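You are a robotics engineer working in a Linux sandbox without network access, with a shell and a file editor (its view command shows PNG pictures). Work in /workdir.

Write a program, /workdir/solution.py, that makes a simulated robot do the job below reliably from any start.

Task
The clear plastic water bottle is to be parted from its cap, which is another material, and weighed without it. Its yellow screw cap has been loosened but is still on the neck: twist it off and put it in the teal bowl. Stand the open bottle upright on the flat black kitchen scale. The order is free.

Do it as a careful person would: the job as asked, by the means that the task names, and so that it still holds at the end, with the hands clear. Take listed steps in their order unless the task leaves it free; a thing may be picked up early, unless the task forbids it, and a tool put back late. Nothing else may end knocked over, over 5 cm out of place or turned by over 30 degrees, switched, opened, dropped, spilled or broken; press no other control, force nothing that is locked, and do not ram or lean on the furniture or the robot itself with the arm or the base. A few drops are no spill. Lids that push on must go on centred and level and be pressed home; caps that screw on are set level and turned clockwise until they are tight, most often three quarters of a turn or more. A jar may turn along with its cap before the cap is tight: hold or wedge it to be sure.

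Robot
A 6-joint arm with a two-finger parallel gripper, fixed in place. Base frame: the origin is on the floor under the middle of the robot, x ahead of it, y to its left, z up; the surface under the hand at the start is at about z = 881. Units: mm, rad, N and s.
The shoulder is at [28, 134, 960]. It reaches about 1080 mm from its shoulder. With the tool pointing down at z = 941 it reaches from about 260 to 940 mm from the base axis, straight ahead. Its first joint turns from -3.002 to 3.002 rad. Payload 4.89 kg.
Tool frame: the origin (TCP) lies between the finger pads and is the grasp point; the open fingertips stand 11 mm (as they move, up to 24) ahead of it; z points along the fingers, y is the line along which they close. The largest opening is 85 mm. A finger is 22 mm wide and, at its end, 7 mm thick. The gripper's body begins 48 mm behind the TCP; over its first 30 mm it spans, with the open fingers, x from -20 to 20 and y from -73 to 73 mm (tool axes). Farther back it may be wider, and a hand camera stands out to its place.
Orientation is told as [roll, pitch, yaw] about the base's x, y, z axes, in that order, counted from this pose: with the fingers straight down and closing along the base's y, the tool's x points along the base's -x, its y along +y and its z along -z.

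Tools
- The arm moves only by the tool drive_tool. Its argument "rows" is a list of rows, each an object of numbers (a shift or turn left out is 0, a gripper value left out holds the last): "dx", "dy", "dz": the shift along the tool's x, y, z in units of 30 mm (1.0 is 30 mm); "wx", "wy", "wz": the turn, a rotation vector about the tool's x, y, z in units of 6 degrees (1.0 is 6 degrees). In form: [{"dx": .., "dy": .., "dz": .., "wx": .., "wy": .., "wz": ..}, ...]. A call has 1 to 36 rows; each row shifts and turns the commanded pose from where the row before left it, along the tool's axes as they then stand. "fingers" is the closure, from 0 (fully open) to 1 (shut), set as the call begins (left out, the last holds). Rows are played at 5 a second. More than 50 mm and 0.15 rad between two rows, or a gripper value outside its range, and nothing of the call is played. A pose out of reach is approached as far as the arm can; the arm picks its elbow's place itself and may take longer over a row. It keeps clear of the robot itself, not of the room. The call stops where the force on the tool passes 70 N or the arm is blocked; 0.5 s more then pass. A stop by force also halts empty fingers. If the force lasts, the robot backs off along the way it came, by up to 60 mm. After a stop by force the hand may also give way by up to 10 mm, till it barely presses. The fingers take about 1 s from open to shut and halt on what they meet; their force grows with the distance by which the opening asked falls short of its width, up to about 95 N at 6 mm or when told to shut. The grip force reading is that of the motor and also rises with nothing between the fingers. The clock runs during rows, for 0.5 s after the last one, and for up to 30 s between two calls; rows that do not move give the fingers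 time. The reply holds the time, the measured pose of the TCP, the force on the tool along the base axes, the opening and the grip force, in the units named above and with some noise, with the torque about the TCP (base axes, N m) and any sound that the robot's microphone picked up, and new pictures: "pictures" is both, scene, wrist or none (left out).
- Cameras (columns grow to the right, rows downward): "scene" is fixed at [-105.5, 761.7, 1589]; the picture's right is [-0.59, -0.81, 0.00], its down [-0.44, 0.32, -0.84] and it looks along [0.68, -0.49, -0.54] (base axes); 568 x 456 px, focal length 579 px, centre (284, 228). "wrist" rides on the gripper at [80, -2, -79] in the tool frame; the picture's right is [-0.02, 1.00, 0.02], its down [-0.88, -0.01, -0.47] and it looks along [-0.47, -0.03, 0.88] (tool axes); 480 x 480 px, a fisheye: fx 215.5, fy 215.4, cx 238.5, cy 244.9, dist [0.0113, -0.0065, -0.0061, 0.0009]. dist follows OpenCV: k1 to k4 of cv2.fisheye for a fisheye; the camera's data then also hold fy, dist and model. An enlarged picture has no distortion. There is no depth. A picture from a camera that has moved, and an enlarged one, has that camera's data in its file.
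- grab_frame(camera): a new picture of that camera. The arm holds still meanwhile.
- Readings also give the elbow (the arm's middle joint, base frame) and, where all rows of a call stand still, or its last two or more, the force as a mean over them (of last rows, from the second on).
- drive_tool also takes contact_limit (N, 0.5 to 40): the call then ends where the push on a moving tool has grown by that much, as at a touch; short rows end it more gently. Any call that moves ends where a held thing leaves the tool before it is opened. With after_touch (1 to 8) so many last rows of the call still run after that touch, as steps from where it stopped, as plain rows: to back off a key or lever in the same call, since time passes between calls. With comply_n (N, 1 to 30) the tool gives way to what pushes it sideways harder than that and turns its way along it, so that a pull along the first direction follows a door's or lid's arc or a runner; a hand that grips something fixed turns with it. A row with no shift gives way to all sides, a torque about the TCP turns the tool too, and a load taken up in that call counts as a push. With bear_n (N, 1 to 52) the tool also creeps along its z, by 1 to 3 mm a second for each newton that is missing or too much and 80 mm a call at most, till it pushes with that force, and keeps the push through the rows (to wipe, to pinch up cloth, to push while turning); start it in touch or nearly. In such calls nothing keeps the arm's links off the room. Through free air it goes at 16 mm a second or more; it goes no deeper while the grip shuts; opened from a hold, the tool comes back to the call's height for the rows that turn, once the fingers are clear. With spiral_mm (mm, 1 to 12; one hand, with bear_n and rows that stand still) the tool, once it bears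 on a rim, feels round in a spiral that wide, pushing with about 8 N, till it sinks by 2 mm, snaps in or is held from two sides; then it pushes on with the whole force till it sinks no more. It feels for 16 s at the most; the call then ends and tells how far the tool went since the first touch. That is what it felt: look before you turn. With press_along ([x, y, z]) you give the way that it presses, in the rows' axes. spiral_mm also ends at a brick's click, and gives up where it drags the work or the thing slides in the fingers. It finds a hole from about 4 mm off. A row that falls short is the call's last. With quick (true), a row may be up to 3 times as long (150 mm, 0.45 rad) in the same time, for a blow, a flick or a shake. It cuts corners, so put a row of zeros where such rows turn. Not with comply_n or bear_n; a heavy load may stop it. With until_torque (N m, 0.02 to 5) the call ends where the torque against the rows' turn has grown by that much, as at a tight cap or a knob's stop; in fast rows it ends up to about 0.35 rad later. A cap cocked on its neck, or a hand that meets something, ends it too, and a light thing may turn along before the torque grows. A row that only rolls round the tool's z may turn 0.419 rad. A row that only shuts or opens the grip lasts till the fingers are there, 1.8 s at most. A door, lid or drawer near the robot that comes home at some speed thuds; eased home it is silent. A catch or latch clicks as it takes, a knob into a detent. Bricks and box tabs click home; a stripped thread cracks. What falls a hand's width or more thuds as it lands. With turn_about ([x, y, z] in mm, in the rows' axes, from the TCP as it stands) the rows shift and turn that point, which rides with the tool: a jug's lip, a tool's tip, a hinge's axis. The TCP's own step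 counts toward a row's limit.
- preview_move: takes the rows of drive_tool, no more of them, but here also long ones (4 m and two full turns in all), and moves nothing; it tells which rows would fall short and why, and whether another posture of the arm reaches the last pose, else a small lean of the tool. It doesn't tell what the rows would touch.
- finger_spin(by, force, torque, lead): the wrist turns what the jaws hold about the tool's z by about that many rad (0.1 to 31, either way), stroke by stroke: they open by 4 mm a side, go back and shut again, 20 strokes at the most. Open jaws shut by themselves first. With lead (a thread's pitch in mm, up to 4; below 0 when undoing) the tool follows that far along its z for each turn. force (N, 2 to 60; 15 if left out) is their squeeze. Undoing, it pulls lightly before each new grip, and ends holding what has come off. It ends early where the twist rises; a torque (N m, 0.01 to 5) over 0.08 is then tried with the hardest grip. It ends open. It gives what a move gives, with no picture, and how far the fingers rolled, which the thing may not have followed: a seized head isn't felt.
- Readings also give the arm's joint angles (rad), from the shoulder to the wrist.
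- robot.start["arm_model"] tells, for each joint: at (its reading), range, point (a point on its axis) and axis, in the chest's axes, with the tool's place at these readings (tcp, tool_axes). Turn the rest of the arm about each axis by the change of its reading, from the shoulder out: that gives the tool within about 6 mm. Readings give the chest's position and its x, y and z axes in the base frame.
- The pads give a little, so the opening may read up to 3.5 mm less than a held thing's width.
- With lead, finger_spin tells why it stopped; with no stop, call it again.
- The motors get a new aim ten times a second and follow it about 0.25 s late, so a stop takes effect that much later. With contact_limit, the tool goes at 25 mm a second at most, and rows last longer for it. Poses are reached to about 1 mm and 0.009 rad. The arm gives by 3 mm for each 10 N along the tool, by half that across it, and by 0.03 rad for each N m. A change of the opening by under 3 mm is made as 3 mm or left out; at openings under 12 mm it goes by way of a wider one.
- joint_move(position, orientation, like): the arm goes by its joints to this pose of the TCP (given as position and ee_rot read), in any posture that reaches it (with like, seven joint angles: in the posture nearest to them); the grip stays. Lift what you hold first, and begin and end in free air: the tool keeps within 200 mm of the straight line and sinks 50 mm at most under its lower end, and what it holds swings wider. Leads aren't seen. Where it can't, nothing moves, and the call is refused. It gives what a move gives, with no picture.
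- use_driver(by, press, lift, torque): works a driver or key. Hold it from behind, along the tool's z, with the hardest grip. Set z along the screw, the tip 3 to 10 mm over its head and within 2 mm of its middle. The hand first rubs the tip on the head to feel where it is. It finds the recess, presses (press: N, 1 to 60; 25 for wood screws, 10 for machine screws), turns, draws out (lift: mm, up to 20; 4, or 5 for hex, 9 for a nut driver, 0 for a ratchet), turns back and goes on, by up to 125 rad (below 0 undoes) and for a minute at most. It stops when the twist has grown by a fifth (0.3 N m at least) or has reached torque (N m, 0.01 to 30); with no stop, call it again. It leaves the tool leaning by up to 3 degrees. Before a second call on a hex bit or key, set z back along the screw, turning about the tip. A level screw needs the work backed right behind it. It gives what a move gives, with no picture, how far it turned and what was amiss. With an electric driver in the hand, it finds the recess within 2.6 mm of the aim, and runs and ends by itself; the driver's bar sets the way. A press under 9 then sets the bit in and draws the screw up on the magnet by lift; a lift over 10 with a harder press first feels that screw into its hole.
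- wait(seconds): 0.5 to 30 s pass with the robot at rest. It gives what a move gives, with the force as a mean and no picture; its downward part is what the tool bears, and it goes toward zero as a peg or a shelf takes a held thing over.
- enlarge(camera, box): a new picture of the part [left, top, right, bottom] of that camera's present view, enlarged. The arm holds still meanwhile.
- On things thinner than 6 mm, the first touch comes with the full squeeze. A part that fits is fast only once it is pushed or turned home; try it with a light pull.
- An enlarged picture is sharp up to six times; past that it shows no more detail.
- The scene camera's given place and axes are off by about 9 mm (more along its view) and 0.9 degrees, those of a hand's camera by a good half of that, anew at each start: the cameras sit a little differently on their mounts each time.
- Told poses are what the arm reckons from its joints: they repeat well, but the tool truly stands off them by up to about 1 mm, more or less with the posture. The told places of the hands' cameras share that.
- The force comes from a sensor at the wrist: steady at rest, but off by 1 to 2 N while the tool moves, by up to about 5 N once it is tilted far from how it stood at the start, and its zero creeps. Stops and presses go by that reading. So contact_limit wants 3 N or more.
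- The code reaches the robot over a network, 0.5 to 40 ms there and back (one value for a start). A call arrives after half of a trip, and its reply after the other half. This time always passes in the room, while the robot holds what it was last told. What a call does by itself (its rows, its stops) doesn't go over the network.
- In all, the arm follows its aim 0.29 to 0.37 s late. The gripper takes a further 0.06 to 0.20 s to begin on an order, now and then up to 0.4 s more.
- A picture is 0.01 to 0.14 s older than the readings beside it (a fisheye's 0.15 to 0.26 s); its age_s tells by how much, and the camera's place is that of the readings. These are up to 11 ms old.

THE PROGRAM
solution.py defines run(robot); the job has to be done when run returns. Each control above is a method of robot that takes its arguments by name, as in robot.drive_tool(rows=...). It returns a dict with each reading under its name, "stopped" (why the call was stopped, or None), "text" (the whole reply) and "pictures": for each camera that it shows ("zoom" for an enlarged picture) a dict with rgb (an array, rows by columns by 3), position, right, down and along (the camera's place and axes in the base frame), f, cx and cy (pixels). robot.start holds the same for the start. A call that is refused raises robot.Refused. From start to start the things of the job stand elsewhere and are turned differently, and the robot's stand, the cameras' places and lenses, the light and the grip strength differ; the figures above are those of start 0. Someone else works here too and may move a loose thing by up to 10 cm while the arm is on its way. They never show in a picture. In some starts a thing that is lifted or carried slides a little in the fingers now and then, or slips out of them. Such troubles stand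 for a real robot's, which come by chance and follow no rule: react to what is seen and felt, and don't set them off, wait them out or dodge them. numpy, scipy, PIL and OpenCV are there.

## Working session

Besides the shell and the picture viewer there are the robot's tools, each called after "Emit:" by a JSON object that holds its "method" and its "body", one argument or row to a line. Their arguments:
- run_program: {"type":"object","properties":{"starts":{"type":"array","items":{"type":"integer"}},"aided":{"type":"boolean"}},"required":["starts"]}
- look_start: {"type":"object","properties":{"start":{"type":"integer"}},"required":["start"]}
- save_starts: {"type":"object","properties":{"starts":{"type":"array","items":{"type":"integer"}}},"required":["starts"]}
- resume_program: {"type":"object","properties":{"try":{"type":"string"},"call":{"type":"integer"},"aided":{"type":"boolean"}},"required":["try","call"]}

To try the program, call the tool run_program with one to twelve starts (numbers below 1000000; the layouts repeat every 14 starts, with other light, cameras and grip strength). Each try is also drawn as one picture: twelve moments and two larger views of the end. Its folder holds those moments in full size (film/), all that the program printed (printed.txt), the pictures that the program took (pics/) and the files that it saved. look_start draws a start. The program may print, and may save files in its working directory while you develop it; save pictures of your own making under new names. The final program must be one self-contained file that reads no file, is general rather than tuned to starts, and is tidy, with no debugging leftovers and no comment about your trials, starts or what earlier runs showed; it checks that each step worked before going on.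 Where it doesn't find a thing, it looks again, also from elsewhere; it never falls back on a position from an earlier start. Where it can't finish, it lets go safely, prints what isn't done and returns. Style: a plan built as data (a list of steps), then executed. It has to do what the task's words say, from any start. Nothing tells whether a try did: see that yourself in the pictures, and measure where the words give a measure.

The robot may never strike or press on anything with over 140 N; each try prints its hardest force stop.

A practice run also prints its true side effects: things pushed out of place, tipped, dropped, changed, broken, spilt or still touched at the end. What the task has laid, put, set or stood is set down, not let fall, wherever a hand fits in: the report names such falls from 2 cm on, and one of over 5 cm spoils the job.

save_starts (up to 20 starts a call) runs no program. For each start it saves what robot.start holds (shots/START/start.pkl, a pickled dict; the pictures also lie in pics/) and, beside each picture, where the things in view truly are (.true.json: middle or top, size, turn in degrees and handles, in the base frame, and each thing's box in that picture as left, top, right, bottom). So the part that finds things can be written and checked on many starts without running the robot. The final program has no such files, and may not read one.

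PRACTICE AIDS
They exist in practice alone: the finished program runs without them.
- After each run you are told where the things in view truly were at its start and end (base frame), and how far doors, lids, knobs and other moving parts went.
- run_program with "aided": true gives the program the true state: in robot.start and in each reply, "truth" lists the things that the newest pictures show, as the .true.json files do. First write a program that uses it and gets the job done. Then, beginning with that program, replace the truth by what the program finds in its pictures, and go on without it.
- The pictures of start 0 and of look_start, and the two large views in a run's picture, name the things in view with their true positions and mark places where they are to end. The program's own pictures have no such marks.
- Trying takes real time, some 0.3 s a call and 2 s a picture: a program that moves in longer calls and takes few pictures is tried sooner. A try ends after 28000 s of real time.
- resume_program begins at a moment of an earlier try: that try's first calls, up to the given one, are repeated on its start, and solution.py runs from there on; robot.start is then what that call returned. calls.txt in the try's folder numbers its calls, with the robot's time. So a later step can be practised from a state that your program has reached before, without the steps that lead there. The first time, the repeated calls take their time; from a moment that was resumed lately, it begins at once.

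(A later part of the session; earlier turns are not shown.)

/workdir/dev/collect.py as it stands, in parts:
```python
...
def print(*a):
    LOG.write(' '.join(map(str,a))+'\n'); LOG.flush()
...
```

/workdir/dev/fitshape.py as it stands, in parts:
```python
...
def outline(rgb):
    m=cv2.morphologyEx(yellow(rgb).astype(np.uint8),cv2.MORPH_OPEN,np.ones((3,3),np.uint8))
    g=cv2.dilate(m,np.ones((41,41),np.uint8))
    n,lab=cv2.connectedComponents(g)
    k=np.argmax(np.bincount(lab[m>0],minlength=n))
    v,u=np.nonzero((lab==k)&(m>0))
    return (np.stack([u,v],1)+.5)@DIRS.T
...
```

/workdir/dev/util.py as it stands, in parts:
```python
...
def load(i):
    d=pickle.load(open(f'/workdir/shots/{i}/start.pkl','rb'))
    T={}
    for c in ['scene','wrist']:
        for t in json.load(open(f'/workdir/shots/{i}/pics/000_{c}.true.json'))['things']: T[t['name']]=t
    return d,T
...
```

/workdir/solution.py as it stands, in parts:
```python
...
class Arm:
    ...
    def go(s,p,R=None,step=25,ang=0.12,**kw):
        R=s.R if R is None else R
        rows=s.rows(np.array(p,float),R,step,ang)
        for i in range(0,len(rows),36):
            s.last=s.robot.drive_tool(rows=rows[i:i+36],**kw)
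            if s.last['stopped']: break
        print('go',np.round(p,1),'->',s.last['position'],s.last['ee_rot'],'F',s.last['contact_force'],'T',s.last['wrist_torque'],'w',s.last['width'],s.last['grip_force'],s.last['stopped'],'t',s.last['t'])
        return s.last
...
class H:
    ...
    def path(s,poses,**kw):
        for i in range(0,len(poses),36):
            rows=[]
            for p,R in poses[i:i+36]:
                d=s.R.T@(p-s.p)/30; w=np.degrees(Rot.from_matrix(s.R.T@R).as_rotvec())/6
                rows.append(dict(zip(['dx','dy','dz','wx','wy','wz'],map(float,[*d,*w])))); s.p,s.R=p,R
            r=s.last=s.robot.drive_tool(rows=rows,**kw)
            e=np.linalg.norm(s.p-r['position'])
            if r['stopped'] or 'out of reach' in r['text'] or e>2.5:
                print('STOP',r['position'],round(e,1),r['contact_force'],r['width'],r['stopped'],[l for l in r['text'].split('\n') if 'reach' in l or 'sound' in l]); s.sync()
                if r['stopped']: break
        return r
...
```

```bash
cd /workdir; cat > dev/main.py <<'E'
"""Twist the cap off the water bottle, lay it in the teal bowl, stand the bottle on the scale.

Lengths are in mm, angles in degrees and forces in N, all in the base frame.
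"""

import copy
import itertools
from collections import Counter, namedtuple

import cv2
import numpy as np
from scipy.optimize import least_squares
from scipy.spatial.transform import Rotation

UP = np.array([0.0, 0.0, 1.0])
FINGERS_DOWN = np.diag([-1.0, 1.0, -1.0])

# The things. Heights count from the sideboard's top, whose own height is measured.
NOMINAL_TOP = 881.0
MOUTH_HEIGHT = 212.5            # the bottle's mouth, which is also the middle of its cap
CAP_WIDTH, NECK_WIDTH = 31.3, 26.8
BOWL_RADIUS, BOWL_RIM, BOWL_FLOOR = 54.0, 41.0, 7.0
SCALE_LENGTH, SCALE_WIDTH, SCALE_HEIGHT = 220.0, 170.0, 18.0
DISPLAY_OFFSET, PAN_OFFSET = 78.0, 18.0     # from the scale's middle, to opposite sides

# The grips. The hand leans toward the wall, and its azimuths count from the wall's normal.
LEANS = (35.0, 45.0, 55.0)      # the least one that the arm reaches is used
TWIST_FROM, TWIST_TO = -35.0, 50.0
CARRY_AZIMUTH = 12.0
CAP_IN_HAND = np.array([0.0, 0.0, 15.0])    # the cap's middle, in the tool frame
MOUTH_IN_HAND = np.array([-10.0, 0.0, 2.0])
CLEAR_OPENING = 56.0
HAND_CLEARANCE = 275.0          # the hand passes over the bottle at this height
BOTTLE_CLEARANCE = 125.0        # the bottle passes over the glass and the jar at this one

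# Views of the cap that fix the hand camera's mount: azimuth, lean and distance.
MOUNT_VIEWS = [(10, 40, 130), (50, 35, 80), (10, 60, 85), (10, 15, 110), (-35, 35, 60)]


class Setback(Exception):
    """A step did not work."""


class Dropped(Setback):
    """The held thing has left the fingers."""


# ---------------------------------------------------------------- geometry

def heading(azimuth):
    return np.array([np.cos(np.radians(azimuth)), np.sin(np.radians(azimuth)), 0.0])


def azimuth_of(vector):
    return np.degrees(np.arctan2(vector[1], vector[0]))


def apart(a, b):
    """The distance between two places as seen from above."""
    return np.hypot(a[0] - b[0], a[1] - b[1])


def at_height(place, height):
    return np.array([place[0], place[1], height])


def tool_axes(azimuth, lean=0.0):
    """Fingers down, leaning toward the azimuth, with the camera on the side away from it."""
    return Rotation.from_euler("ZY", [azimuth, -lean], degrees=True).as_matrix() @ FINGERS_DOWN


def pose_at(place, in_hand, azimuth, lean=0.0, back=0.0):
    """The tool pose that brings a point of the hand to a place, or `back` mm short of it."""
    axes = tool_axes(azimuth, lean)
    return place - axes @ in_hand - back * axes[:, 2], axes


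def pose_of(reading):
    axes = Rotation.from_euler("xyz", reading["ee_rot"]).as_matrix() @ FINGERS_DOWN
    return np.array(reading["position"], float), axes


def circles(*profile):
    """Points on level circles, given as (radius, height), about one upright axis."""
    return np.array([radius * heading(angle) + height * UP
                     for radius, height in profile for angle in range(0, 360, 5)])


CAP = circles((14.3, 6.5), (15.6, 4.7), (15.6, -6.5))       # about the cap's middle
RING = circles((15.8, -10.8), (15.8, -15.7))                # the tamper ring, about the mouth
CAPPED = np.vstack([CAP, RING])
DIRECTIONS = np.array([heading(angle)[:2] for angle in range(0, 360, 15)])


# ---------------------------------------------------------------- pictures

class View:
    """A picture with its camera; `tool` is the tool's pose if the camera rides on the hand."""

    def __init__(self, picture, tool=None):
        self.rgb = picture["rgb"]
        self.tool = tool
        self.origin = np.array(picture["position"], float)
        self.axes = np.array([picture[name] for name in ("right", "down", "along")], float)
        self.focal = np.array([picture["f"], picture.get("fy", picture["f"])])
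        self.centre = np.array([picture["cx"], picture["cy"]])
        self.size = np.array(self.rgb.shape[1::-1])
        self.angles = np.linspace(0.0, 1.4, 700)
        if picture.get("model") == "fisheye":
            self.radii = self.angles * np.polyval([*picture["dist"][::-1], 1.0], self.angles ** 2)
        else:
            self.radii = np.tan(self.angles)

    def remounted(self, mount):
        """This view with its camera shifted (mm) and turned (degrees) in the tool frame."""
        view = copy.copy(self)
        if self.tool is not None:
            axes = self.tool[1]
            view.origin = self.origin + axes @ mount[:3]
            view.axes = Rotation.from_rotvec(axes @ mount[3:], degrees=True).apply(self.axes)
        return view

    def project(self, points):
        local = (points - self.origin) @ self.axes.T
        aside = np.hypot(local[..., :1], local[..., 1:2]) + 1e-9
        radius = np.interp(np.arctan2(aside, local[..., 2:]), self.angles, self.radii)
        return self.centre + self.focal * local[..., :2] * radius / aside

    def place(self, pixel, height):
        """Where the ray through a pixel meets this height; None if it does not."""
        offset = (pixel - self.centre) / self.focal
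        radius = np.linalg.norm(offset) + 1e-9
        angle = np.interp(radius, self.radii, self.angles)
        ray = np.append(offset / radius * np.sin(angle), np.cos(angle)) @ self.axes
        if ray[2] > -0.02 or height > self.origin[2]:
            return None
        return self.origin + ray * (height - self.origin[2]) / ray[2]

    def pixels_per_mm(self, place):
        return self.focal[0] / np.linalg.norm(place - self.origin)

    def shows(self, points):
        """Which points lie in the picture and are not behind the hand."""
        pixels = self.project(points)
        shown = ((pixels > 1) & (pixels < self.size - 1)).all(-1)
        if self.tool is not None:
            shown &= np.linalg.norm(pixels - self.centre, axis=-1) < 0.49 * self.size[0]
            position, axes = self.tool
            eye, targets = (self.origin - position) @ axes, (points - position) @ axes
            share = (eye[0] - 12.0) / np.maximum(eye[0] - targets[..., :1], 1e-6)
            crossing = eye + share * (targets - eye)
            shown &= (share[..., 0] > 1) | (crossing[..., 2] > 30) | (abs(crossing[..., 1]) > 85)
        return shown


class Ground:
    """A view redrawn as a map of one level plane, with colours relative to the white top."""

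    def __init__(self, view, middle, reach, step, hidden=None):
        ticks = np.arange(-reach, reach + step / 2, step)
        x, y = np.meshgrid(middle[0] + ticks, middle[1] + ticks)
        self.step = step
        self.points = np.dstack([x, y, np.full_like(x, middle[2])])
        pixels = (view.project(self.points) - 0.5).astype(np.float32)
        self.shown = view.shows(self.points)
        if hidden is not None:
            mask = np.zeros(view.rgb.shape[:2], np.uint8)
            cv2.fillConvexPoly(mask, cv2.convexHull(view.project(hidden).astype(np.int32)), 1)
            self.shown &= cv2.remap(mask, pixels, None, cv2.INTER_NEAREST) == 0
        colours = cv2.remap(view.rgb, pixels, None, cv2.INTER_LINEAR).astype(np.float32) + 2
        sample = colours[self.shown] if self.shown.any() else colours.reshape(-1, 3)
        low, high = np.percentile(sample.sum(1), [80, 97])
        white = sample[(sample.sum(1) >= low) & (sample.sum(1) <= high)].mean(0)
        self.colours = colours / white
        self.brightness = self.colours.mean(2)

    def match(self, feature, inside, border):
        """The best place for a shape that has the feature inside and lacks it on its border."""
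        shown = self.shown.astype(np.float32)
        score = 0.0
        for part, wanted in ((inside, feature), (border, 1 - feature)):
            kernel = part.astype(np.float32) / part.sum()
            seen, agreeing = (cv2.filter2D(layer, -1, kernel, borderType=cv2.BORDER_CONSTANT)
                              for layer in (shown, shown * wanted.astype(np.float32)))
            score = score + agreeing / np.maximum(seen, 0.3) + 0.02 * seen
        best = np.unravel_index(score.argmax(), score.shape)
        return score[best] - 1, self.points[best]

    def offsets(self, reach):
        """The x and y offsets of the cells of a shape that reaches this far."""
        count = int(reach / self.step) + 1
        return np.meshgrid(*[np.arange(-count, count + 1) * self.step] * 2)


def find_bowl(view, near, reach, top):
    """The middle of the teal bowl's rim, or None."""
    ground = Ground(view, at_height(near, top + BOWL_RIM), reach, max(2.0, reach / 150))
    red, green, blue = np.log(cv2.GaussianBlur(ground.colours, (0, 0), 0.8)).transpose(2, 0, 1)
    teal = np.clip((green - red - 0.04) / 0.06, 0, 1)
    teal *= (abs(blue - green) < 0.1) & (ground.brightness > 0.15)
    radius = np.hypot(*ground.offsets(BOWL_RADIUS + 14))
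    inside = (radius < BOWL_RADIUS) & (radius > 0.5 * BOWL_RADIUS)
    score, place = ground.match(teal, inside, (radius > BOWL_RADIUS) & (radius < BOWL_RADIUS + 14))
    return place if score > 0.6 else None


def find_pan(view, near, reach, top, hidden=None):
    """The middle of the black scale's pan, or None."""
    ground = Ground(view, at_height(near, top + SCALE_HEIGHT), reach, max(3.0, reach / 120), hidden)
    dark = np.clip((0.48 - ground.brightness) / 0.16, 0, 1)
    x, y = ground.offsets(np.hypot(SCALE_LENGTH / 2 + 24, SCALE_WIDTH / 2 + 24))
    matches = []
    for angle in range(0, 180, 4):
        cos, sin, _ = heading(angle)
        beyond = np.maximum(abs(x * cos + y * sin) - SCALE_LENGTH / 2,
                            abs(y * cos - x * sin) - SCALE_WIDTH / 2)
        matches.append((*ground.match(dark, beyond < 0, (beyond >= 0) & (beyond < 24)), angle))
    score, middle, angle = max(matches, key=lambda match: match[0])
    if score < 0.65:
        return None

    def display_glow(end):
        patch = np.linalg.norm(ground.points - middle - DISPLAY_OFFSET * end, axis=2) < 18
        return (ground.shown * (1 - dark))[patch].sum()

    return middle - PAN_OFFSET * max(heading(angle), -heading(angle), key=display_glow)


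def find_wall(view, pan, top):
    """The azimuth of the wall's normal: the sideboard's edges run along and across it."""
    ground = Ground(view, at_height(pan, top), 600, 3.0)
    grey = np.clip(cv2.GaussianBlur(ground.brightness, (0, 0), 1.0) * 200, 0, 255)
    shown = cv2.erode(ground.shown.astype(np.uint8), np.ones((9, 9), np.uint8)) > 0
    edges = ground.points[(cv2.Canny(grey.astype(np.uint8), 30, 70) > 0) & shown]

    def straightness(azimuth):
        lines = (np.unique(edges @ heading(azimuth + turn) // 5, return_counts=True)[1]
                 for turn in (0, 90))
        return sum((counts.astype(float) ** 3).sum() for counts in lines)

    return max(azimuth_of(pan) + np.arange(-55.0, 35.0), key=straightness)


def yellowness(rgb, blur):
    """How much blue each pixel lacks, and where the hue is that of the cap."""
    red, green, blue = (cv2.GaussianBlur(rgb.astype(np.float32), (0, 0), blur) + 3).transpose(2, 0, 1)
    return 1 - blue / np.minimum(red, 1.25 * green), (red > 0.85 * green) & (red < 1.8 * green) & (green > 25)


def yellow_places(view, height, near, reach):
    """Where yellow patches of about the cap's size would lie at this height, nearest first."""
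    lack, hue = yellowness(view.rgb, 0.5)
    places = []
    for level in (0.6, 0.4):
        _, _, boxes, middles = cv2.connectedComponentsWithStats((hue & (lack > level)).astype(np.uint8))
        found = []
        for (_, _, width, tall, area), pixel in zip(boxes[1:], middles[1:]):
            place = view.place(pixel + 0.5, height)
            if place is not None and area > 5 and apart(place, near) < reach:
                if 0.4 < max(width, tall) / view.pixels_per_mm(place) / CAP_WIDTH < 2.2:
                    found.append(place)
        for place in sorted(found, key=lambda place: apart(place, near)):
            if all(apart(place, other) > 20 for other in places):
                places.append(place)
    return places


def yellow_pixels(view, place):
    """The pixels of the largest yellow patch and of large ones right beside it, or None."""
    def grown(mask, mm):
        distance = cv2.distanceTransform((~mask).astype(np.uint8), cv2.DIST_L2, 3)
        return distance < mm * view.pixels_per_mm(place)

    lack, hue = yellowness(view.rgb, 1.0)
    count, labels = cv2.connectedComponents((hue & (lack > 0.6)).astype(np.uint8))
    areas = np.bincount(labels.ravel(), minlength=2) * (np.arange(max(count, 2)) > 0)
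    if areas.max() < 20 * view.pixels_per_mm(place) ** 2:
        return None
    beside = np.unique(labels[grown(labels == areas.argmax(), 8)])
    core = np.isin(labels, beside[areas[beside] > 0.08 * areas.max()])
    near = grown(core, 5)
    background = np.median(lack[~near]) if not near.all() else 0.1
    _, labels = cv2.connectedComponents((near & (lack > 0.28 + 0.67 * background)).astype(np.uint8))
    touching = np.unique(labels[core])
    rows, columns = np.nonzero(np.isin(labels, touching[touching > 0]))
    return np.column_stack([columns, rows]) + 0.5 if len(rows) else None


class Outline:
    """How far a yellow patch reaches in each direction of an enlarged picture."""

    def __init__(self, view, pixels, shape, place):
        self.view, self.shape = view, shape
        self.directions = DIRECTIONS
        if shape is RING:       # its far side is seen only through the neck
            downward = view.project(place - 10 * UP) - view.project(place)
            self.directions = DIRECTIONS[DIRECTIONS @ downward > -0.15 * np.linalg.norm(downward)]
        self.extents = (pixels @ self.directions.T).max(0) + 0.5

    def misfit(self, place, mount):
        view = self.view.remounted(mount)
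        extents = (view.project(self.shape + place) @ self.directions.T).max(0)
        return (extents - self.extents) / view.pixels_per_mm(place)

    def fit(self, guess, mount, spread):
        """The shape's place, at a height within about `spread` of the guess, and its misfit."""
        def errors(place):
            return np.append(self.misfit(place, mount) / 0.5, (place[2] - guess[2]) / spread)

        place = least_squares(errors, guess, loss="soft_l1").x
        return place, rms(self.misfit(place, mount))


def rms(values):
    return float(np.sqrt(np.mean(np.square(values))))


def fit_mount(outlines, guess):
    """The one place and camera mount that explain these outlines, and the worst misfit."""
    def errors(x):
        misfits = [outline.misfit(x[:3], x[3:]) / 0.5 for outline in outlines]
        return np.concatenate([*misfits, x[3:6] / 4.0, x[6:] / 0.4])

    x = least_squares(errors, np.append(guess, np.zeros(6)), loss="soft_l1").x
    return x[:3], x[3:], max(rms(outline.misfit(x[:3], x[3:])) for outline in outlines)
E
cat > dev/t3.py <<'E'
from util import load,montage
from main import *
import time
np.set_printoptions(suppress=True,linewidth=170,precision=0)
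import main
sc=[]
om=Ground.match
def m2(s,*a):
    r=om(s,*a); sc.append(r[0]); return r
Ground.match=m2
for i in range(20):
    d,T=load(i); out=[]
    b=np.array(T['bead bowl']['centre']); s=np.array(T['kitchen scale pan']['top']); c=np.array(T['lid']['centre'])
    t=time.time()
    for cam in('wrist','scene'):
        v=View(d['pictures'][cam],pose_of(d) if cam=='wrist' else None)
        mid=np.array([500,150,0.])
        sc.clear(); B=find_bowl(v,mid,700,881); out+=[cam[0],'B',None if B is None else (B-b)[:2],round(float(max(sc)),2)]
        sc.clear(); P=find_pan(v,mid,700,881); out+=['P',None if P is None else (P-s)[:2],round(float(max(sc)),2)]
        out+=['W',round(find_wall(v,s,881))]
        out+=['Y',[round(apart(p,c)) for p in yellow_places(v,881+208,mid,750)],'|']
    print(i,*out,round(time.time()-t,1))
E
python3 dev/t3.py
```

```text
0 w B [1. 3.] 0.93 P [-5.  0.] 0.93 W 0 Y [22] | s B [-3. 17.] 0.79 P [-5. 18.] 0.78 W -1 Y [18, 22, 251] | 1.0
1 w B [2. 5.] 0.85 P None 0.53 W 3 Y [40] | s B [-12.   1.] 0.91 P [-11.  -3.] 0.92 W 3 Y [12, 349] | 0.9
2 w B [ 2. -7.] 0.91 P [-0. -5.] 0.88 W -4 Y [11] | s B [-16.  12.] 0.76 P [-12.  13.] 0.94 W -4 Y [27, 279, 644, 696] | 0.9
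3 w B [-3.  8.] 0.95 P [-9.  6.] 0.93 W 4 Y [18] | s B [ 2. -2.] 0.84 P [-3. -0.] 0.88 W 3 Y [11] | 1.0
4 w B [-17. -12.] 0.93 P [-13.  -9.] 0.91 W 1 Y [26] | s B [ 11. -17.] 0.91 P [ 10. -14.] 0.96 W 1 Y [18, 188, 168] | 0.9
5 w B [-5.  3.] 0.96 P [-2. 16.] 0.81 W -5 Y [20] | s B [ -5. -29.] 0.92 P [ -2. -20.] 0.94 W -4 Y [26, 345] | 1.0
6 w B [ -0. -11.] 0.95 P [ 1. -4.] 0.91 W -1 Y [10, 375, 597, 648, 703, 592] | s B [-5. -1.] 0.81 P [1. 2.] 0.8 W 0 Y [11, 41, 601, 162, 525] | 1.0
7 w B None 0.24 P None 0.57 W 4 Y [824] | s B [  4. -17.] 0.94 P [ -6. -18.] 0.94 W 3 Y [19, 407, 499, 759, 607, 502, 721, 622, 469, 650, 601, 651, 475, 628, 708, 498, 650, 528, 845] | 1.0
8 w B [-1.  0.] 0.93 P [1. 1.] 0.94 W 1 Y [12, 834] | s B [4. 0.] 0.84 P [ 1. -1.] 0.88 W 0 Y [16] | 1.0
9 w B [ -9. -10.] 0.89 P [-11.  -8.] 0.87 W -4 Y [] | s B [-23.  -6.] 0.9 P [-29.  -2.] 0.92 W -3 Y [25] | 1.0
10 w B [8. 8.] 0.85 P [6. 2.] 0.92 W -45 Y [29, 319] | s B [-1. -6.] 0.7 P [  0. -10.] 0.81 W -45 Y [19, 253] | 1.0
11 w B [ 2. -4.] 0.96 P [-3. -3.] 0.93 W 6 Y [12] | s B [-2.  1.] 0.89 P [-3.  3.] 0.94 W 7 Y [5, 455] | 1.0
12 w B None 0.26 P None 0.55 W -2 Y [4] | s B [-16.  -9.] 0.94 P [-15.  -9.] 0.95 W -2 Y [14] | 1.0
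13 w B [5. 6.] 0.91 P [ 2. -0.] 0.9 W -1 Y [26] | s B [-14.  -3.] 0.88 P [-10.   5.] 0.85 W -1 Y [10, 70, 421, 170, 884] | 1.0
14 w B [6. 3.] 0.92 P [ 2. 13.] 0.7 W 0 Y [] | s B [-8. 36.] 0.88 P [-10.  49.] 0.73 W 0 Y [29, 188] | 1.0
15 w B [ 6. -9.] 0.95 P [ 1. -3.] 0.91 W 3 Y [10, 340] | s B [-3.  1.] 0.85 P [-5. -3.] 0.89 W 2 Y [10, 292] | 1.0
16 w B [-2. -2.] 0.94 P [0. 2.] 0.91 W -4 Y [] | s B [ 7. 26.] 0.96 P [ 6. 30.] 0.89 W -4 Y [24, 161, 190] | 1.0
17 w B [-7.  8.] 0.89 P [-15.  -0.] 0.92 W 4 Y [31, 619, 429, 377, 437, 588, 759, 496] | s B [-7. 12.] 0.87 P [-9. 17.] 0.87 W 4 Y [8, 37, 583, 573] | 1.0
18 w B [-7. -3.] 0.91 P [-1. -3.] 0.78 W 1 Y [] | s B [-21.  11.] 0.8 P [-25.  25.] 0.87 W 0 Y [21, 54, 189] | 1.0
19 w B None 0.54 P None 0.52 W -4 Y [19] | s B [  4. -34.] 0.93 P [  4. -32.] 0.9 W -5 Y [34, 364, 622, 636, 645, 639, 682, 667, 680, 708, 720, 745, 736, 766] | 0.9
```

```bash
cd /workdir; python3 - <<'E'
s=open('dev/main.py').read()
s=s.replace('''HAND_CLEARANCE = 275.0          # the hand passes over the bottle at this height
BOTTLE_CLEARANCE = 125.0        # the bottle passes over the glass and the jar at this one

# Views of the cap that fix the hand camera's mount: azimuth, lean and distance.
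MOUNT_VIEWS = [(10, 40, 130), (50, 35, 80), (10, 60, 85), (10, 15, 110), (-35, 35, 60)]
''','''HAND_CLEARANCE = 47.0           # the hand passes this far above the bottle's mouth
BOTTLE_CLEARANCE = 125.0        # the bottle's foot passes over the glass and the jar
RELEASE_HEIGHT = 37.5           # of the hand, as it lets the cap go in the bowl

# Views that fix the hand camera's mount: azimuth, lean, and the cap's place in the tool frame.
MOUNT_VIEWS = [(10, 40, (0, 0, 130)), (50, 35, (0, 0, 80)), (10, 60, (0, 0, 96)),
               (10, 12, (-49, 0, 80)), (-35, 35, (0, 0, 60))]
# Other places to look from, as shifts of the hand: away from the wall, along it and up.
LOOKOUTS = [(70, 0, 70), (70, 150, 70), (70, -150, 70)]
''')
s=s.replace("import itertools\n","")
s+='''

# ---------------------------------------------------------------- the arm

class Arm:
    """Moves the tool through poses in the base frame; position and axes are its commanded pose."""

    def __init__(self, robot):
        self.robot = robot
        self.reading = robot.start
        self.position, self.axes = pose_of(robot.start)
        self.held_width = None

    def rows(self, poses):
        rows = []
        for (start, axes), (end, end_axes) in zip([(self.position, self.axes), *poses], poses):
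            shift = axes.T @ (end - start) / 30
            turn = Rotation.from_matrix(axes.T @ end_axes).as_rotvec(degrees=True) / 6
            rows.append(dict(zip(("dx", "dy", "dz", "wx", "wy", "wz"), map(float, [*shift, *turn]))))
        return rows

    def reaches(self, poses):
        return "every row is in reach" in self.robot.preview_move(rows=self.rows(poses))["text"]

    def follow(self, poses, **options):
        """Plays one row for each pose and tells whether a touch ended that early."""
        for first in range(0, len(poses), 36):
            part = poses[first:first + 36]
            self.reading = self.robot.drive_tool(rows=self.rows(part), **options)
            stopped = self.reading["stopped"] or ""
            miss = np.linalg.norm(part[-1][0] - self.reading["position"])
            self.position, self.axes = pose_of(self.reading) if stopped or miss > 3 else part[-1]
            if self.held_width and ("left the tool" in stopped
                                    or self.reading["width"] < self.held_width - 2.5):
                raise Dropped("it slipped out of the fingers")
            if "as much as was asked" in stopped:
                return True
            if stopped or miss > 12:
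                raise Setback(stopped or "the arm does not reach")
        return False

    def move(self, position, axes=None, step=25.0, **options):
        """Goes straight to a pose, `step` mm a row."""
        turn = np.zeros(3) if axes is None else Rotation.from_matrix(self.axes.T @ axes).as_rotvec()
        shift = position - self.position
        count = int(max(np.linalg.norm(shift) / step, np.linalg.norm(turn) / 0.12)) + 1
        return self.follow([(self.position + share * shift,
                             self.axes @ Rotation.from_rotvec(share * turn).as_matrix())
                            for share in np.arange(1, count + 1) / count], **options)

    def set_fingers(self, width):
        self.held_width = None
        self.follow([(self.position, self.axes)] * 5, fingers=1 - width / 85)

    def grip(self, width, squeeze):
        """Shuts the fingers on a thing of this width and tells whether it is between them."""
        self.set_fingers(width - squeeze)
        if abs(self.reading["width"] - width) < 2.3:
            self.held_width = self.reading["width"]
        return self.held_width is not None

    def let_go(self, opening=CLEAR_OPENING):
        self.set_fingers(opening)
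        self.move(self.position - 80 * self.axes[:, 2], step=12)

    def rest(self):
        """Lets the arm settle and tells the upward force on the tool."""
        self.reading = self.robot.wait(seconds=0.5)
        return self.reading["contact_force"][2]

    def lower(self, height):
        """Sinks gently, to this height at the most, and tells whether something bears the load."""
        hanging = self.rest()
        while self.position[2] > height and self.move(at_height(self.position, height),
                                                      step=2, contact_limit=3):
            self.move(self.position - UP)
            if self.rest() > hanging + 2:
                return True
        return False


# ---------------------------------------------------------------- what is known

class Job:
    """The arm, the places of the things as last seen, and how far each of them has come."""

    def __init__(self, robot):
        self.robot = robot
        self.arm = Arm(robot)
        self.state = {"room": "unknown", "cap": "unseen", "bottle": "standing", "result": "unchecked"}
        self.top = NOMINAL_TOP
        self.wall = 0.0
        self.lean = LEANS[0]
        self.mount = np.zeros(6)
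        self.mouth = self.bowl = self.pan = self.loose_cap = None

    def clearance(self):
        """The height at which the hand passes over everything."""
        mouth = self.top + MOUTH_HEIGHT if self.mouth is None else self.mouth[2]
        return mouth + HAND_CLEARANCE

    def travel(self, position, axes, step=25.0):
        """Goes to a pose over the top of all things."""
        arm, height = self.arm, self.clearance()
        if arm.position[2] < height - 5:
            arm.move(at_height(arm.position, height), step=step)
        if position[2] < height - 5:
            arm.move(at_height(position, height), axes, step)
        arm.move(position, axes, step)

    def approach(self, pose_for, stages, look_again, tolerance, step=25.0):
        """Closes in on a thing stage by stage, and backs out if it is no longer where it was.

        look_again(search) renews the thing's place and tells how far off the last one was.
        """
        self.travel(*pose_for(stages[0]), step)
        look_again(search=True)
        lined_up = pose_for(stages[0])
        self.travel(*lined_up, step)
        for stage in stages[1:]:
            touched = self.arm.move(*pose_for(stage), step=5, contact_limit=4)
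            if touched or look_again(search=False) > tolerance:
                self.arm.move(*lined_up, step=12)
                raise Setback("the way is barred" if touched else "it is no longer where it was")
        self.arm.move(*pose_for(stages[-1]), step=5)

    def picture(self, camera, box=None):
        if box is None:
            picture = self.robot.grab_frame(camera=camera)["pictures"][camera]
        else:
            picture = self.robot.enlarge(camera=camera, box=box)["pictures"]["zoom"]
        return View(picture, pose_of(self.arm.reading) if camera == "wrist" else None)

    def find(self, name, finder, search):
        """What finder makes of a wrist picture. A search goes on with other views till it is found."""
        position, axes = self.arm.position, self.arm.axes
        for away, along, up in [(0, 0, 0), *LOOKOUTS]:
            if up:
                lookout = position - away * heading(self.wall) + along * heading(self.wall + 90) + up * UP
                if not self.arm.reaches([(lookout, axes)]):
                    continue
                self.travel(lookout, axes, step=15)
            self.arm.rest()
            for camera in ("wrist", "scene"):
                found = finder(self.picture(camera).remounted(self.mount))
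                if found is not None or not search:
                    return found
        raise Setback(f"the {name} is not to be seen")

    def sight(self, view, shape, near, reach, spread=1.0, slack=0.0):
        """The place and outline of a yellow shape at about near's height in this view, or None."""
        if view.tool is None:       # the scene camera's own place is less well known
            spread = max(spread, 12.0)
        middle = shape[:, 2].mean()
        for patch in yellow_places(view, near[2] + middle, near, reach)[:4]:
            half = int(np.clip(34 * view.pixels_per_mm(patch), 24, 150))
            u, v = np.clip(view.project(patch), half, view.size - half).astype(int).tolist()
            close = self.picture("scene" if view.tool is None else "wrist",
                                 [u - half, v - half, u + half, v + half])
            pixels = yellow_pixels(close, patch)
            if pixels is None:
                continue
            outline = Outline(close, pixels, shape, patch)
            place, misfit = outline.fit(patch - middle * UP, self.mount, spread)
            if (misfit < 0.5 + slack + np.linalg.norm(place - view.origin) / 700
                    and abs(place[2] - near[2]) < 3 * spread + 2):
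                return place, outline
        return None

    def renew(self, name, finder, search):
        """Looks for a thing again, notes its place and tells how far that is from the last one."""
        place = self.find(name.replace("_", " "), finder, search)
        if place is None:
            return np.inf
        shift = apart(place, getattr(self, name))
        setattr(self, name, place)
        return shift

    def see_yellow(self, name, shape, search, slack=0.0):
        def finder(view):
            last = getattr(self, name)
            found = self.sight(view, shape, last, 160, slack=slack)
            return None if found is None else at_height(found[0], last[2])

        return self.renew(name, finder, search)

    def see_bowl(self, search):
        return self.renew("bowl", lambda view: find_bowl(view, self.bowl, 230, self.top), search)

    def see_pan(self, search):
        def finder(view):
            mouth = self.mouth
            if self.state["bottle"] == "held":
                mouth = self.arm.position + self.arm.axes @ MOUTH_IN_HAND
            return find_pan(view, self.pan, 320, self.top, hidden=BOTTLE + mouth)

        return self.renew("pan", finder, search)


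# ---------------------------------------------------------------- the steps
# Each returns the state that its thing has reached, or raises a Setback.

def survey(job):
    ahead = 450 * heading(azimuth_of(job.arm.position) / 2)

    def pan_and_wall(view):
        pan = find_pan(view, ahead, 750, job.top)
        return None if pan is None else (pan, find_wall(view, pan, job.top))

    job.pan, job.wall = job.find("scale", pan_and_wall, search=True)
    job.bowl = job.find("bowl", lambda view: find_bowl(view, job.pan, 700, job.top), search=True)
    return "known"


def measure_cap(job):
    """Views from all sides give the cap's place, the top's height and the camera's mount."""
    near = at_height(job.bowl, job.top + MOUTH_HEIGHT)
    job.mouth, _ = job.find("cap", lambda view: job.sight(view, CAPPED, near, 800, spread=12), search=True)
    job.arm.set_fingers(CLEAR_OPENING)
    outlines, misses = [], 0
    for azimuth, lean, in_hand in MOUNT_VIEWS * 3:
        pose = pose_at(job.mouth, np.array(in_hand), job.wall + azimuth, lean)
        if not job.arm.reaches([pose]):
            continue
        job.travel(*pose)
        found = job.find("cap", lambda view: job.sight(view, CAPPED, job.mouth, 160, spread=12), search=False)
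        if found is None:
            misses += 1
            if misses > 2:
                break
            continue
        outlines.append(found[1])
        job.mouth, mount, misfit = fit_mount(outlines, found[0])
        while misfit > 0.6 and len(outlines) > 1:       # the bottle was moved between two views
            del outlines[0]
            job.mouth, mount, misfit = fit_mount(outlines, found[0])
        if len(outlines) == len(MOUNT_VIEWS):
            job.mount, job.top = mount, job.mouth[2] - MOUTH_HEIGHT
            job.pan = at_height(job.pan, job.top + SCALE_HEIGHT)
            return "on the neck"
    raise Setback("the views of the cap do not agree")


def twist_poses(job, lean):
    """Anticlockwise about the neck, rising out of the seat first and then with the turn."""
    return [pose_at(job.mouth + np.interp(share, (0, 0.1, 1), (0, 3.8, 6.5)) * UP, CAP_IN_HAND,
                    job.wall + TWIST_FROM + share * (TWIST_TO - TWIST_FROM), lean)
            for share in np.linspace(0, 1, 25)]


def twist_cap(job):
    arm = job.arm
    job.lean = next((lean for lean in LEANS if arm.reaches(twist_poses(job, lean))), LEANS[-1])
    arm.set_fingers(CLEAR_OPENING)
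    job.approach(lambda back: pose_at(job.mouth, CAP_IN_HAND, job.wall + TWIST_FROM, job.lean, back),
                 (65, 35, 0), lambda search: job.see_yellow("mouth", CAPPED, search, slack=1.0), 6)
    empty = arm.rest()
    if not arm.grip(CAP_WIDTH, squeeze=4.3):
        arm.let_go()
        raise Setback("the fingers missed the cap")
    seated = arm.position[2]
    arm.follow(twist_poses(job, job.lean)[1:])
    arm.move(arm.position + 6 * UP, step=2)
    if arm.rest() < empty - 2:
        arm.lower(seated)
        arm.let_go()
        raise Setback("the bottle still hangs on the cap")
    arm.move(at_height(arm.position, job.clearance() + 5), step=5)
    return "held"


def lay_cap(job):
    arm = job.arm
    # The hand is narrowest opposite its camera: that side faces a bottle that stands close by.
    azimuth = job.wall
    if apart(job.mouth, job.bowl) < 140:
        azimuth += np.clip((azimuth_of(job.mouth - job.bowl) - job.wall + 180) % 360 - 180, -60, 60)
    job.approach(lambda height: (at_height(job.bowl, job.top + height), tool_axes(azimuth)),
                 (job.clearance() - job.top + 5, 130, 75), job.see_bowl, 15)
    arm.lower(job.top + RELEASE_HEIGHT)
    if arm.position[2] > job.top + RELEASE_HEIGHT + 10 or job.see_bowl(search=False) > 20:
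        arm.move(arm.position + 80 * UP, step=12)
        raise Setback("the cap is not down in the bowl")
    arm.let_go(CAP_WIDTH + 6)
    return "let go"


def locate_cap(job):
    """Tells whether the cap lies in the bowl, is still on the neck or has fallen."""
    job.travel(at_height(job.bowl, job.clearance() + 20), tool_axes(job.wall))
    if job.see_bowl(search=True) > 30:
        job.travel(at_height(job.bowl, job.clearance() + 20), tool_axes(job.wall))

    def in_bowl(view):
        return yellow_places(view, job.top + BOWL_FLOOR + 10, job.bowl, BOWL_RADIUS - 8)

    if job.find("cap", in_bowl, search=False):
        return "in the bowl"
    job.travel(*neck_pose(job, job.mouth, back=110))
    return "on the neck" if job.see_yellow("mouth", CAPPED, search=False, slack=1.0) < np.inf else "fallen"


def neck_pose(job, mouth, back=0.0):
    return pose_at(mouth, MOUTH_IN_HAND, job.wall + CARRY_AZIMUTH, job.lean, back)


def grip_bottle(job):
    job.arm.set_fingers(CLEAR_OPENING)
    job.approach(lambda back: neck_pose(job, job.mouth, back),
                 (80, 45, 0), lambda search: job.see_yellow("mouth", RING, search), 6)
    if not job.arm.grip(NECK_WIDTH, squeeze=12.8):
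        job.arm.let_go()
        raise Setback("the fingers missed the neck")
    return "held"


def stand_bottle(job):
    def pose_for(gap):
        return neck_pose(job, job.pan + (MOUTH_HEIGHT + gap) * UP)

    arm, carry = job.arm, BOTTLE_CLEARANCE - SCALE_HEIGHT
    arm.move(at_height(arm.position, pose_for(carry)[0][2]), step=4)
    job.approach(pose_for, (carry, 35), job.see_pan, 15, step=15)
    if not arm.lower(pose_for(-8)[0][2]):
        raise Setback("the scale does not bear the bottle")
    job.mouth = job.pan + MOUTH_HEIGHT * UP
    arm.let_go()
    return "let go"


def locate_bottle(job):
    """Tells whether the bottle stands on the scale's pan or beside the scale."""
    def ring(view):
        for foot in (job.top + SCALE_HEIGHT, job.top):
            found = job.sight(view, RING, at_height(job.mouth, foot + MOUTH_HEIGHT), 250)
            if found is not None:
                return at_height(found[0], foot + MOUTH_HEIGHT)
        return None

    for _ in range(3):
        job.travel(*neck_pose(job, job.mouth, back=110))
        if job.renew("mouth", ring, search=True) < 20:
            break
    if job.mouth[2] < job.top + MOUTH_HEIGHT + SCALE_HEIGHT / 2:
        return "standing"
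    job.see_pan(search=True)
    return "on the scale" if apart(job.mouth, job.pan) < 30 else "standing"


def pick_up_cap(job):
    arm = job.arm
    near = at_height(job.bowl, job.top + CAP[:, 2].max())
    job.travel(at_height(job.bowl, job.clearance() + 20), tool_axes(job.wall))
    found, _ = job.find("cap", lambda view: job.sight(view, CAP, near, 600, slack=0.3), search=True)
    job.loose_cap = at_height(found, near[2])
    if apart(job.loose_cap, job.mouth) < 130:
        raise Setback("the cap lies too close to the bottle")
    arm.set_fingers(CLEAR_OPENING - 8)
    job.approach(lambda back: pose_at(job.loose_cap, np.array([0, 0, 20]), job.wall, 15, back),
                 (140, 45, 0), lambda search: job.see_yellow("loose_cap", CAP, search, slack=0.5), 8)
    if not arm.grip(CAP_WIDTH, squeeze=4.3):
        arm.let_go(CLEAR_OPENING - 8)
        raise Setback("the fingers missed the cap")
    arm.move(arm.position - 100 * arm.axes[:, 2], step=8)
    return "held"


def check_result(job):
    job.state["cap"] = locate_cap(job)
    if job.state["cap"] != "in the bowl":
        raise Setback("the cap is no longer in the bowl")
    return "checked"


def clear_hand(job):
    """Sets down what the hand still holds and takes the hand away."""
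    arm = job.arm
    if arm.held_width and job.state["bottle"] == "held":
        position, axes = neck_pose(job, job.mouth)
        if apart(arm.position, position) > 10:
            arm.move(at_height(arm.position, position[2] + BOTTLE_CLEARANCE), step=4)
            arm.move(position + BOTTLE_CLEARANCE * UP, axes, step=15)
        arm.lower(position[2] - 8)
        arm.let_go()
    elif arm.held_width:
        if job.state["cap"] == "held":
            job.travel(at_height(job.bowl, job.top + 130), tool_axes(job.wall))
            arm.lower(job.top + RELEASE_HEIGHT - BOWL_FLOOR)
        arm.let_go(CAP_WIDTH + 6)
    if arm.position[2] < job.clearance():
        arm.move(at_height(arm.position, job.clearance()), step=12)


# ---------------------------------------------------------------- the plan

# The first step whose thing is in the given state is done next, `tries` times at the most.
Step = namedtuple("Step", "title thing state action tries")

PLAN = [
    Step("find the scale and the bowl", "room", "unknown", survey, 2),
    Step("measure the cap's place", "cap", "unseen", measure_cap, 3),
    Step("twist the cap off", "cap", "on the neck", twist_cap, 5),
    Step("lay the cap in the bowl", "cap", "held", lay_cap, 6),
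    Step("see where the cap is", "cap", "let go", locate_cap, 6),
    Step("grip the bottle by its neck", "bottle", "standing", grip_bottle, 7),
    Step("stand the bottle on the scale", "bottle", "held", stand_bottle, 7),
    Step("see where the bottle is", "bottle", "let go", locate_bottle, 6),
    Step("pick up the fallen cap", "cap", "fallen", pick_up_cap, 4),
    Step("check the result", "result", "unchecked", check_result, 3),
]
GOALS = {"cap": "in the bowl", "bottle": "on the scale"}


def attempt(job, step):
    try:
        job.state[step.thing] = step.action(job)
    except Dropped:
        job.state[step.thing] = "let go"
        job.arm.let_go()
        raise


def run(robot):
    job, tries = Job(robot), Counter()
    while True:
        step = next((step for step in PLAN if job.state[step.thing] == step.state), None)
        if step is None or tries[step] == step.tries:
            break
        tries[step] += 1
        try:
            attempt(job, step)
        except (Setback, robot.Refused) as why:
            print(f"Could not {step.title}: {why}.")
    try:
        clear_hand(job)
    except (Setback, robot.Refused) as why:
        print(f"Could not clear the hand: {why}.")
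    for thing, goal in GOALS.items():
        done = job.state[thing] == goal
        print(f"The {thing} is {goal}." if done else f"NOT DONE: the {thing} is not {goal}.")
'''
s=s.replace('''CAPPED = np.vstack([CAP, RING])
''','''CAPPED = np.vstack([CAP, RING])
BOTTLE = circles((18, 0), (36, -70), (36, -MOUTH_HEIGHT))   # with a margin, about the mouth
''')
open('dev/main.py','w').write(s)
E
cat > dev/hooks.py <<'E'


# ======================= dev recorder (not part of the final program)
import pickle as _pk, builtins as _b
_LOG = open('log.txt', 'w'); _REC = []
def _log(*a):
    _LOG.write(' '.join(str(np.round(x, 1).tolist()) if isinstance(x, (np.ndarray, float, np.floating)) else str(x) for x in a) + '\n'); _LOG.flush()
class _Rob:
    def __init__(s, r): s.r = r; s.start = r.start; s.Refused = r.Refused; s.n = 0; s.T = {}; s.note(r.start)
    def note(s, o):
        for x in o.get('truth') or []: s.T[x['name']] = x
    def __getattr__(s, name):
        def call(**kw):
            o = getattr(s.r, name)(**kw); s.n += 1; s.note(o)
            if o.get('stopped') or 'sound' in o['text'].lower() and 'no sound' not in o['text'].lower() or 'out of reach' in o['text']:
                _log('  #', s.n, name, o.get('position'), o.get('contact_force'), o.get('width'), str(o.get('stopped'))[:70], [l[:90] for l in o['text'].split('\n') if 'sound' in l.lower() or 'out of reach' in l])
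            if name == 'wait': s.F = o['contact_force'][2]
            return o
        return call
def _tr(job, k):
    x = job.robot.T.get(k)
    return None if x is None else np.array(x.get('centre', x.get('top')))
def _wrap():
    g = globals()
    of, om, ofm, oa, orn, ogr = Outline.fit, Ground.match, fit_mount, attempt, Job.renew, Arm.grip
    best = []
    def fit(s, *a):
        r = of(s, *a); _log('    fit', {len(CAP): 'cap/ring', len(CAPPED): 'capped', len(RING): 'ring'}[len(s.shape)], 'w' if s.view.tool else 's', r[0], 'rms %.2f' % r[1], 'dz %.1f' % (r[0][2] - a[0][2]), 'd', int(np.linalg.norm(r[0] - s.view.origin))); return r
    def match(s, *a):
        r = om(s, *a); best.append(r[0]); return r
    def fm(o, gs):
        r = ofm(o, gs); _log('    mount', len(o), r[0], r[1], 'rms %.2f' % r[2]); return r
    def att(job, step):
        _log('STEP', step.title, 'call', job.robot.n, 't', job.arm.reading['t'])
        try: oa(job, step)
        except Exception as e: _log('  SETBACK', repr(e)); raise
        finally:
            _log('  ->', job.state[step.thing], 'wall', job.wall, 'top', job.top, 'lean', job.lean, *[f"{k[:5]}={v['centre']} y{v['yaw']} t{v['tilt']}" for k, v in job.robot.T.items() if k in ('lid', 'water bottle')])
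    def renew(job, name, finder, search):
        best.clear(); r = orn(job, name, finder, search)
        t = _tr(job, dict(mouth='water bottle', bowl='bead bowl', pan='kitchen scale pan', loose_cap='lid')[name])
        _log('  renew', name, getattr(job, name), 'shift', r, 'score %.2f' % max(best) if best else '', 'F', job.robot.F, '' if t is None else 'ERR %s' % np.round((getattr(job, name) - t)[:2], 1).tolist()); return r
    def grip(s, *a, **k):
        r = ogr(s, *a, **k); _log('  grip', s.reading['width'], s.reading['grip_force'], s.reading['contact_force']); return r
    ors = Arm.rest
    def rest(s):
        r = ors(s)
        import sys
        if sys._getframe(1).f_code.co_name != 'find': _log('  weigh', sys._getframe(1).f_code.co_name, r, 'z', s.position[2])
        return r
    Outline.fit, Ground.match, Job.renew, Arm.grip, Arm.rest = fit, match, renew, grip, rest
    g['fit_mount'], g['attempt'] = fm, att
_wrap()
_run = run
def run(robot):
    r = _Rob(robot); _run(r); _log('END calls', r.n)
E
cat > dev/mk.sh <<'E'
#!/bin/bash
# mk.sh [extra hooks...] : dev build;  mk.sh final : plain build
cd /workdir
if [ "$1" = final ]; then cp dev/main.py solution.py; else cat dev/main.py dev/hooks.py "$@" > solution.py; fi
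python3 -m py_compile solution.py && rm -rf __pycache__
E
chmod +x dev/mk.sh; dev/mk.sh
```

```text
(no output)
```

Emit:
{"method": "run_program", "body": {
  "starts": [1,9],
  "aided": true
}}

```text
start 1: the program ran to its end; ended at 136 s after 121 calls; force stops 0; side effects: none; picture: runs/012_start1/film.png
truly, at the start (base frame, mm): lid middle [665.0, 509.0, 1092.0], turned 148.0 degrees; bead bowl middle [391.0, 364.0, 900.0], turned -168.0 degrees; water bottle middle [665.0, 509.0, 985.0], turned 148.0 degrees; kitchen scale pan top [505.0, 168.0, 897.0], turned -77.0 degrees
truly, at the end (base frame, mm): lid middle [379.0, 360.0, 892.0], turned -161.0 degrees; bead bowl middle [391.0, 364.0, 900.0], turned -168.0 degrees; water bottle middle [496.0, 164.0, 1003.0], turned 153.0 degrees; kitchen scale pan top [505.0, 168.0, 897.0], turned -77.0 degrees; jar lid middle [516.0, 366.0, 963.0], turned -97.0 degrees; bead jar middle [516.0, 366.0, 923.0], turned -97.0 degrees; water glass middle [439.0, 500.0, 927.0], turned 45.0 degrees; kitchen scale middle [487.0, 164.0, 888.0], turned -77.0 degrees; kitchen scale tare button middle [416.0, 91.0, 898.0], slid to -0.0 (shut 0.0, open 2.0)
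truly, parts that move: kitchen scale tare button slides from 0 (shut) to 2 (open) mm: -0 at the start, -0 to -0 on the way, -0 at the end; left supply cupboard door turns from 0 (shut) to 108 (open) degrees: 0 at the start, 0 to 0 on the way, 0 at the end; stapler arm turns from 0 (shut) to 9 (open) degrees: -0 at the start, -0 to -0 on the way, -0 at the end; hole punch lever turns from 0 (shut) to 16 (open) degrees: -0 at the start, -0 to -0 on the way, -0 at the end
The cap is in the bowl.
The bottle is on the scale.

start 9: the program ran to its end; ended at 141 s after 121 calls; force stops 0; side effects: none; picture: runs/012_start9/film.png
truly, at the start (base frame, mm): lid middle [712.0, 556.0, 1088.0], turned -54.0 degrees; bead bowl middle [476.0, 403.0, 895.0], turned -172.0 degrees; water bottle middle [712.0, 556.0, 981.0], turned -54.0 degrees; kitchen scale pan top [570.0, 158.0, 893.0], turned -91.0 degrees
truly, at the end (base frame, mm): lid middle [471.0, 402.0, 888.0], turned -21.0 degrees; bead bowl middle [476.0, 403.0, 895.0], turned -172.0 degrees; water bottle middle [567.0, 151.0, 999.0], turned -48.0 degrees; kitchen scale pan top [570.0, 158.0, 893.0], turned -91.0 degrees; jar lid middle [664.0, 352.0, 959.0], turned -45.0 degrees; water glass middle [507.0, 595.0, 922.0], turned -4.0 degrees; bead jar middle [664.0, 352.0, 919.0], turned -45.0 degrees; kitchen scale middle [552.0, 158.0, 884.0], turned -91.0 degrees; kitchen scale tare button middle [465.0, 105.0, 894.0], slid to -0.0 (shut 0.0, open 2.0)
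truly, parts that move: kitchen scale tare button slides from 0 (shut) to 2 (open) mm: -0 at the start, -0 to -0 on the way, -0 at the end; stapler arm turns from 0 (shut) to 9 (open) degrees: -0 at the start, -0 to -0 on the way, -0 at the end; left supply cupboard door turns from 0 (shut) to 108 (open) degrees: 0 at the start, 0 to 0 on the way, 0 at the end; hole punch lever turns from 0 (shut) to 16 (open) degrees: -0 at the start, -0 to -0 on the way, -0 at the end
The cap is in the bowl.
The bottle is on the scale.
```

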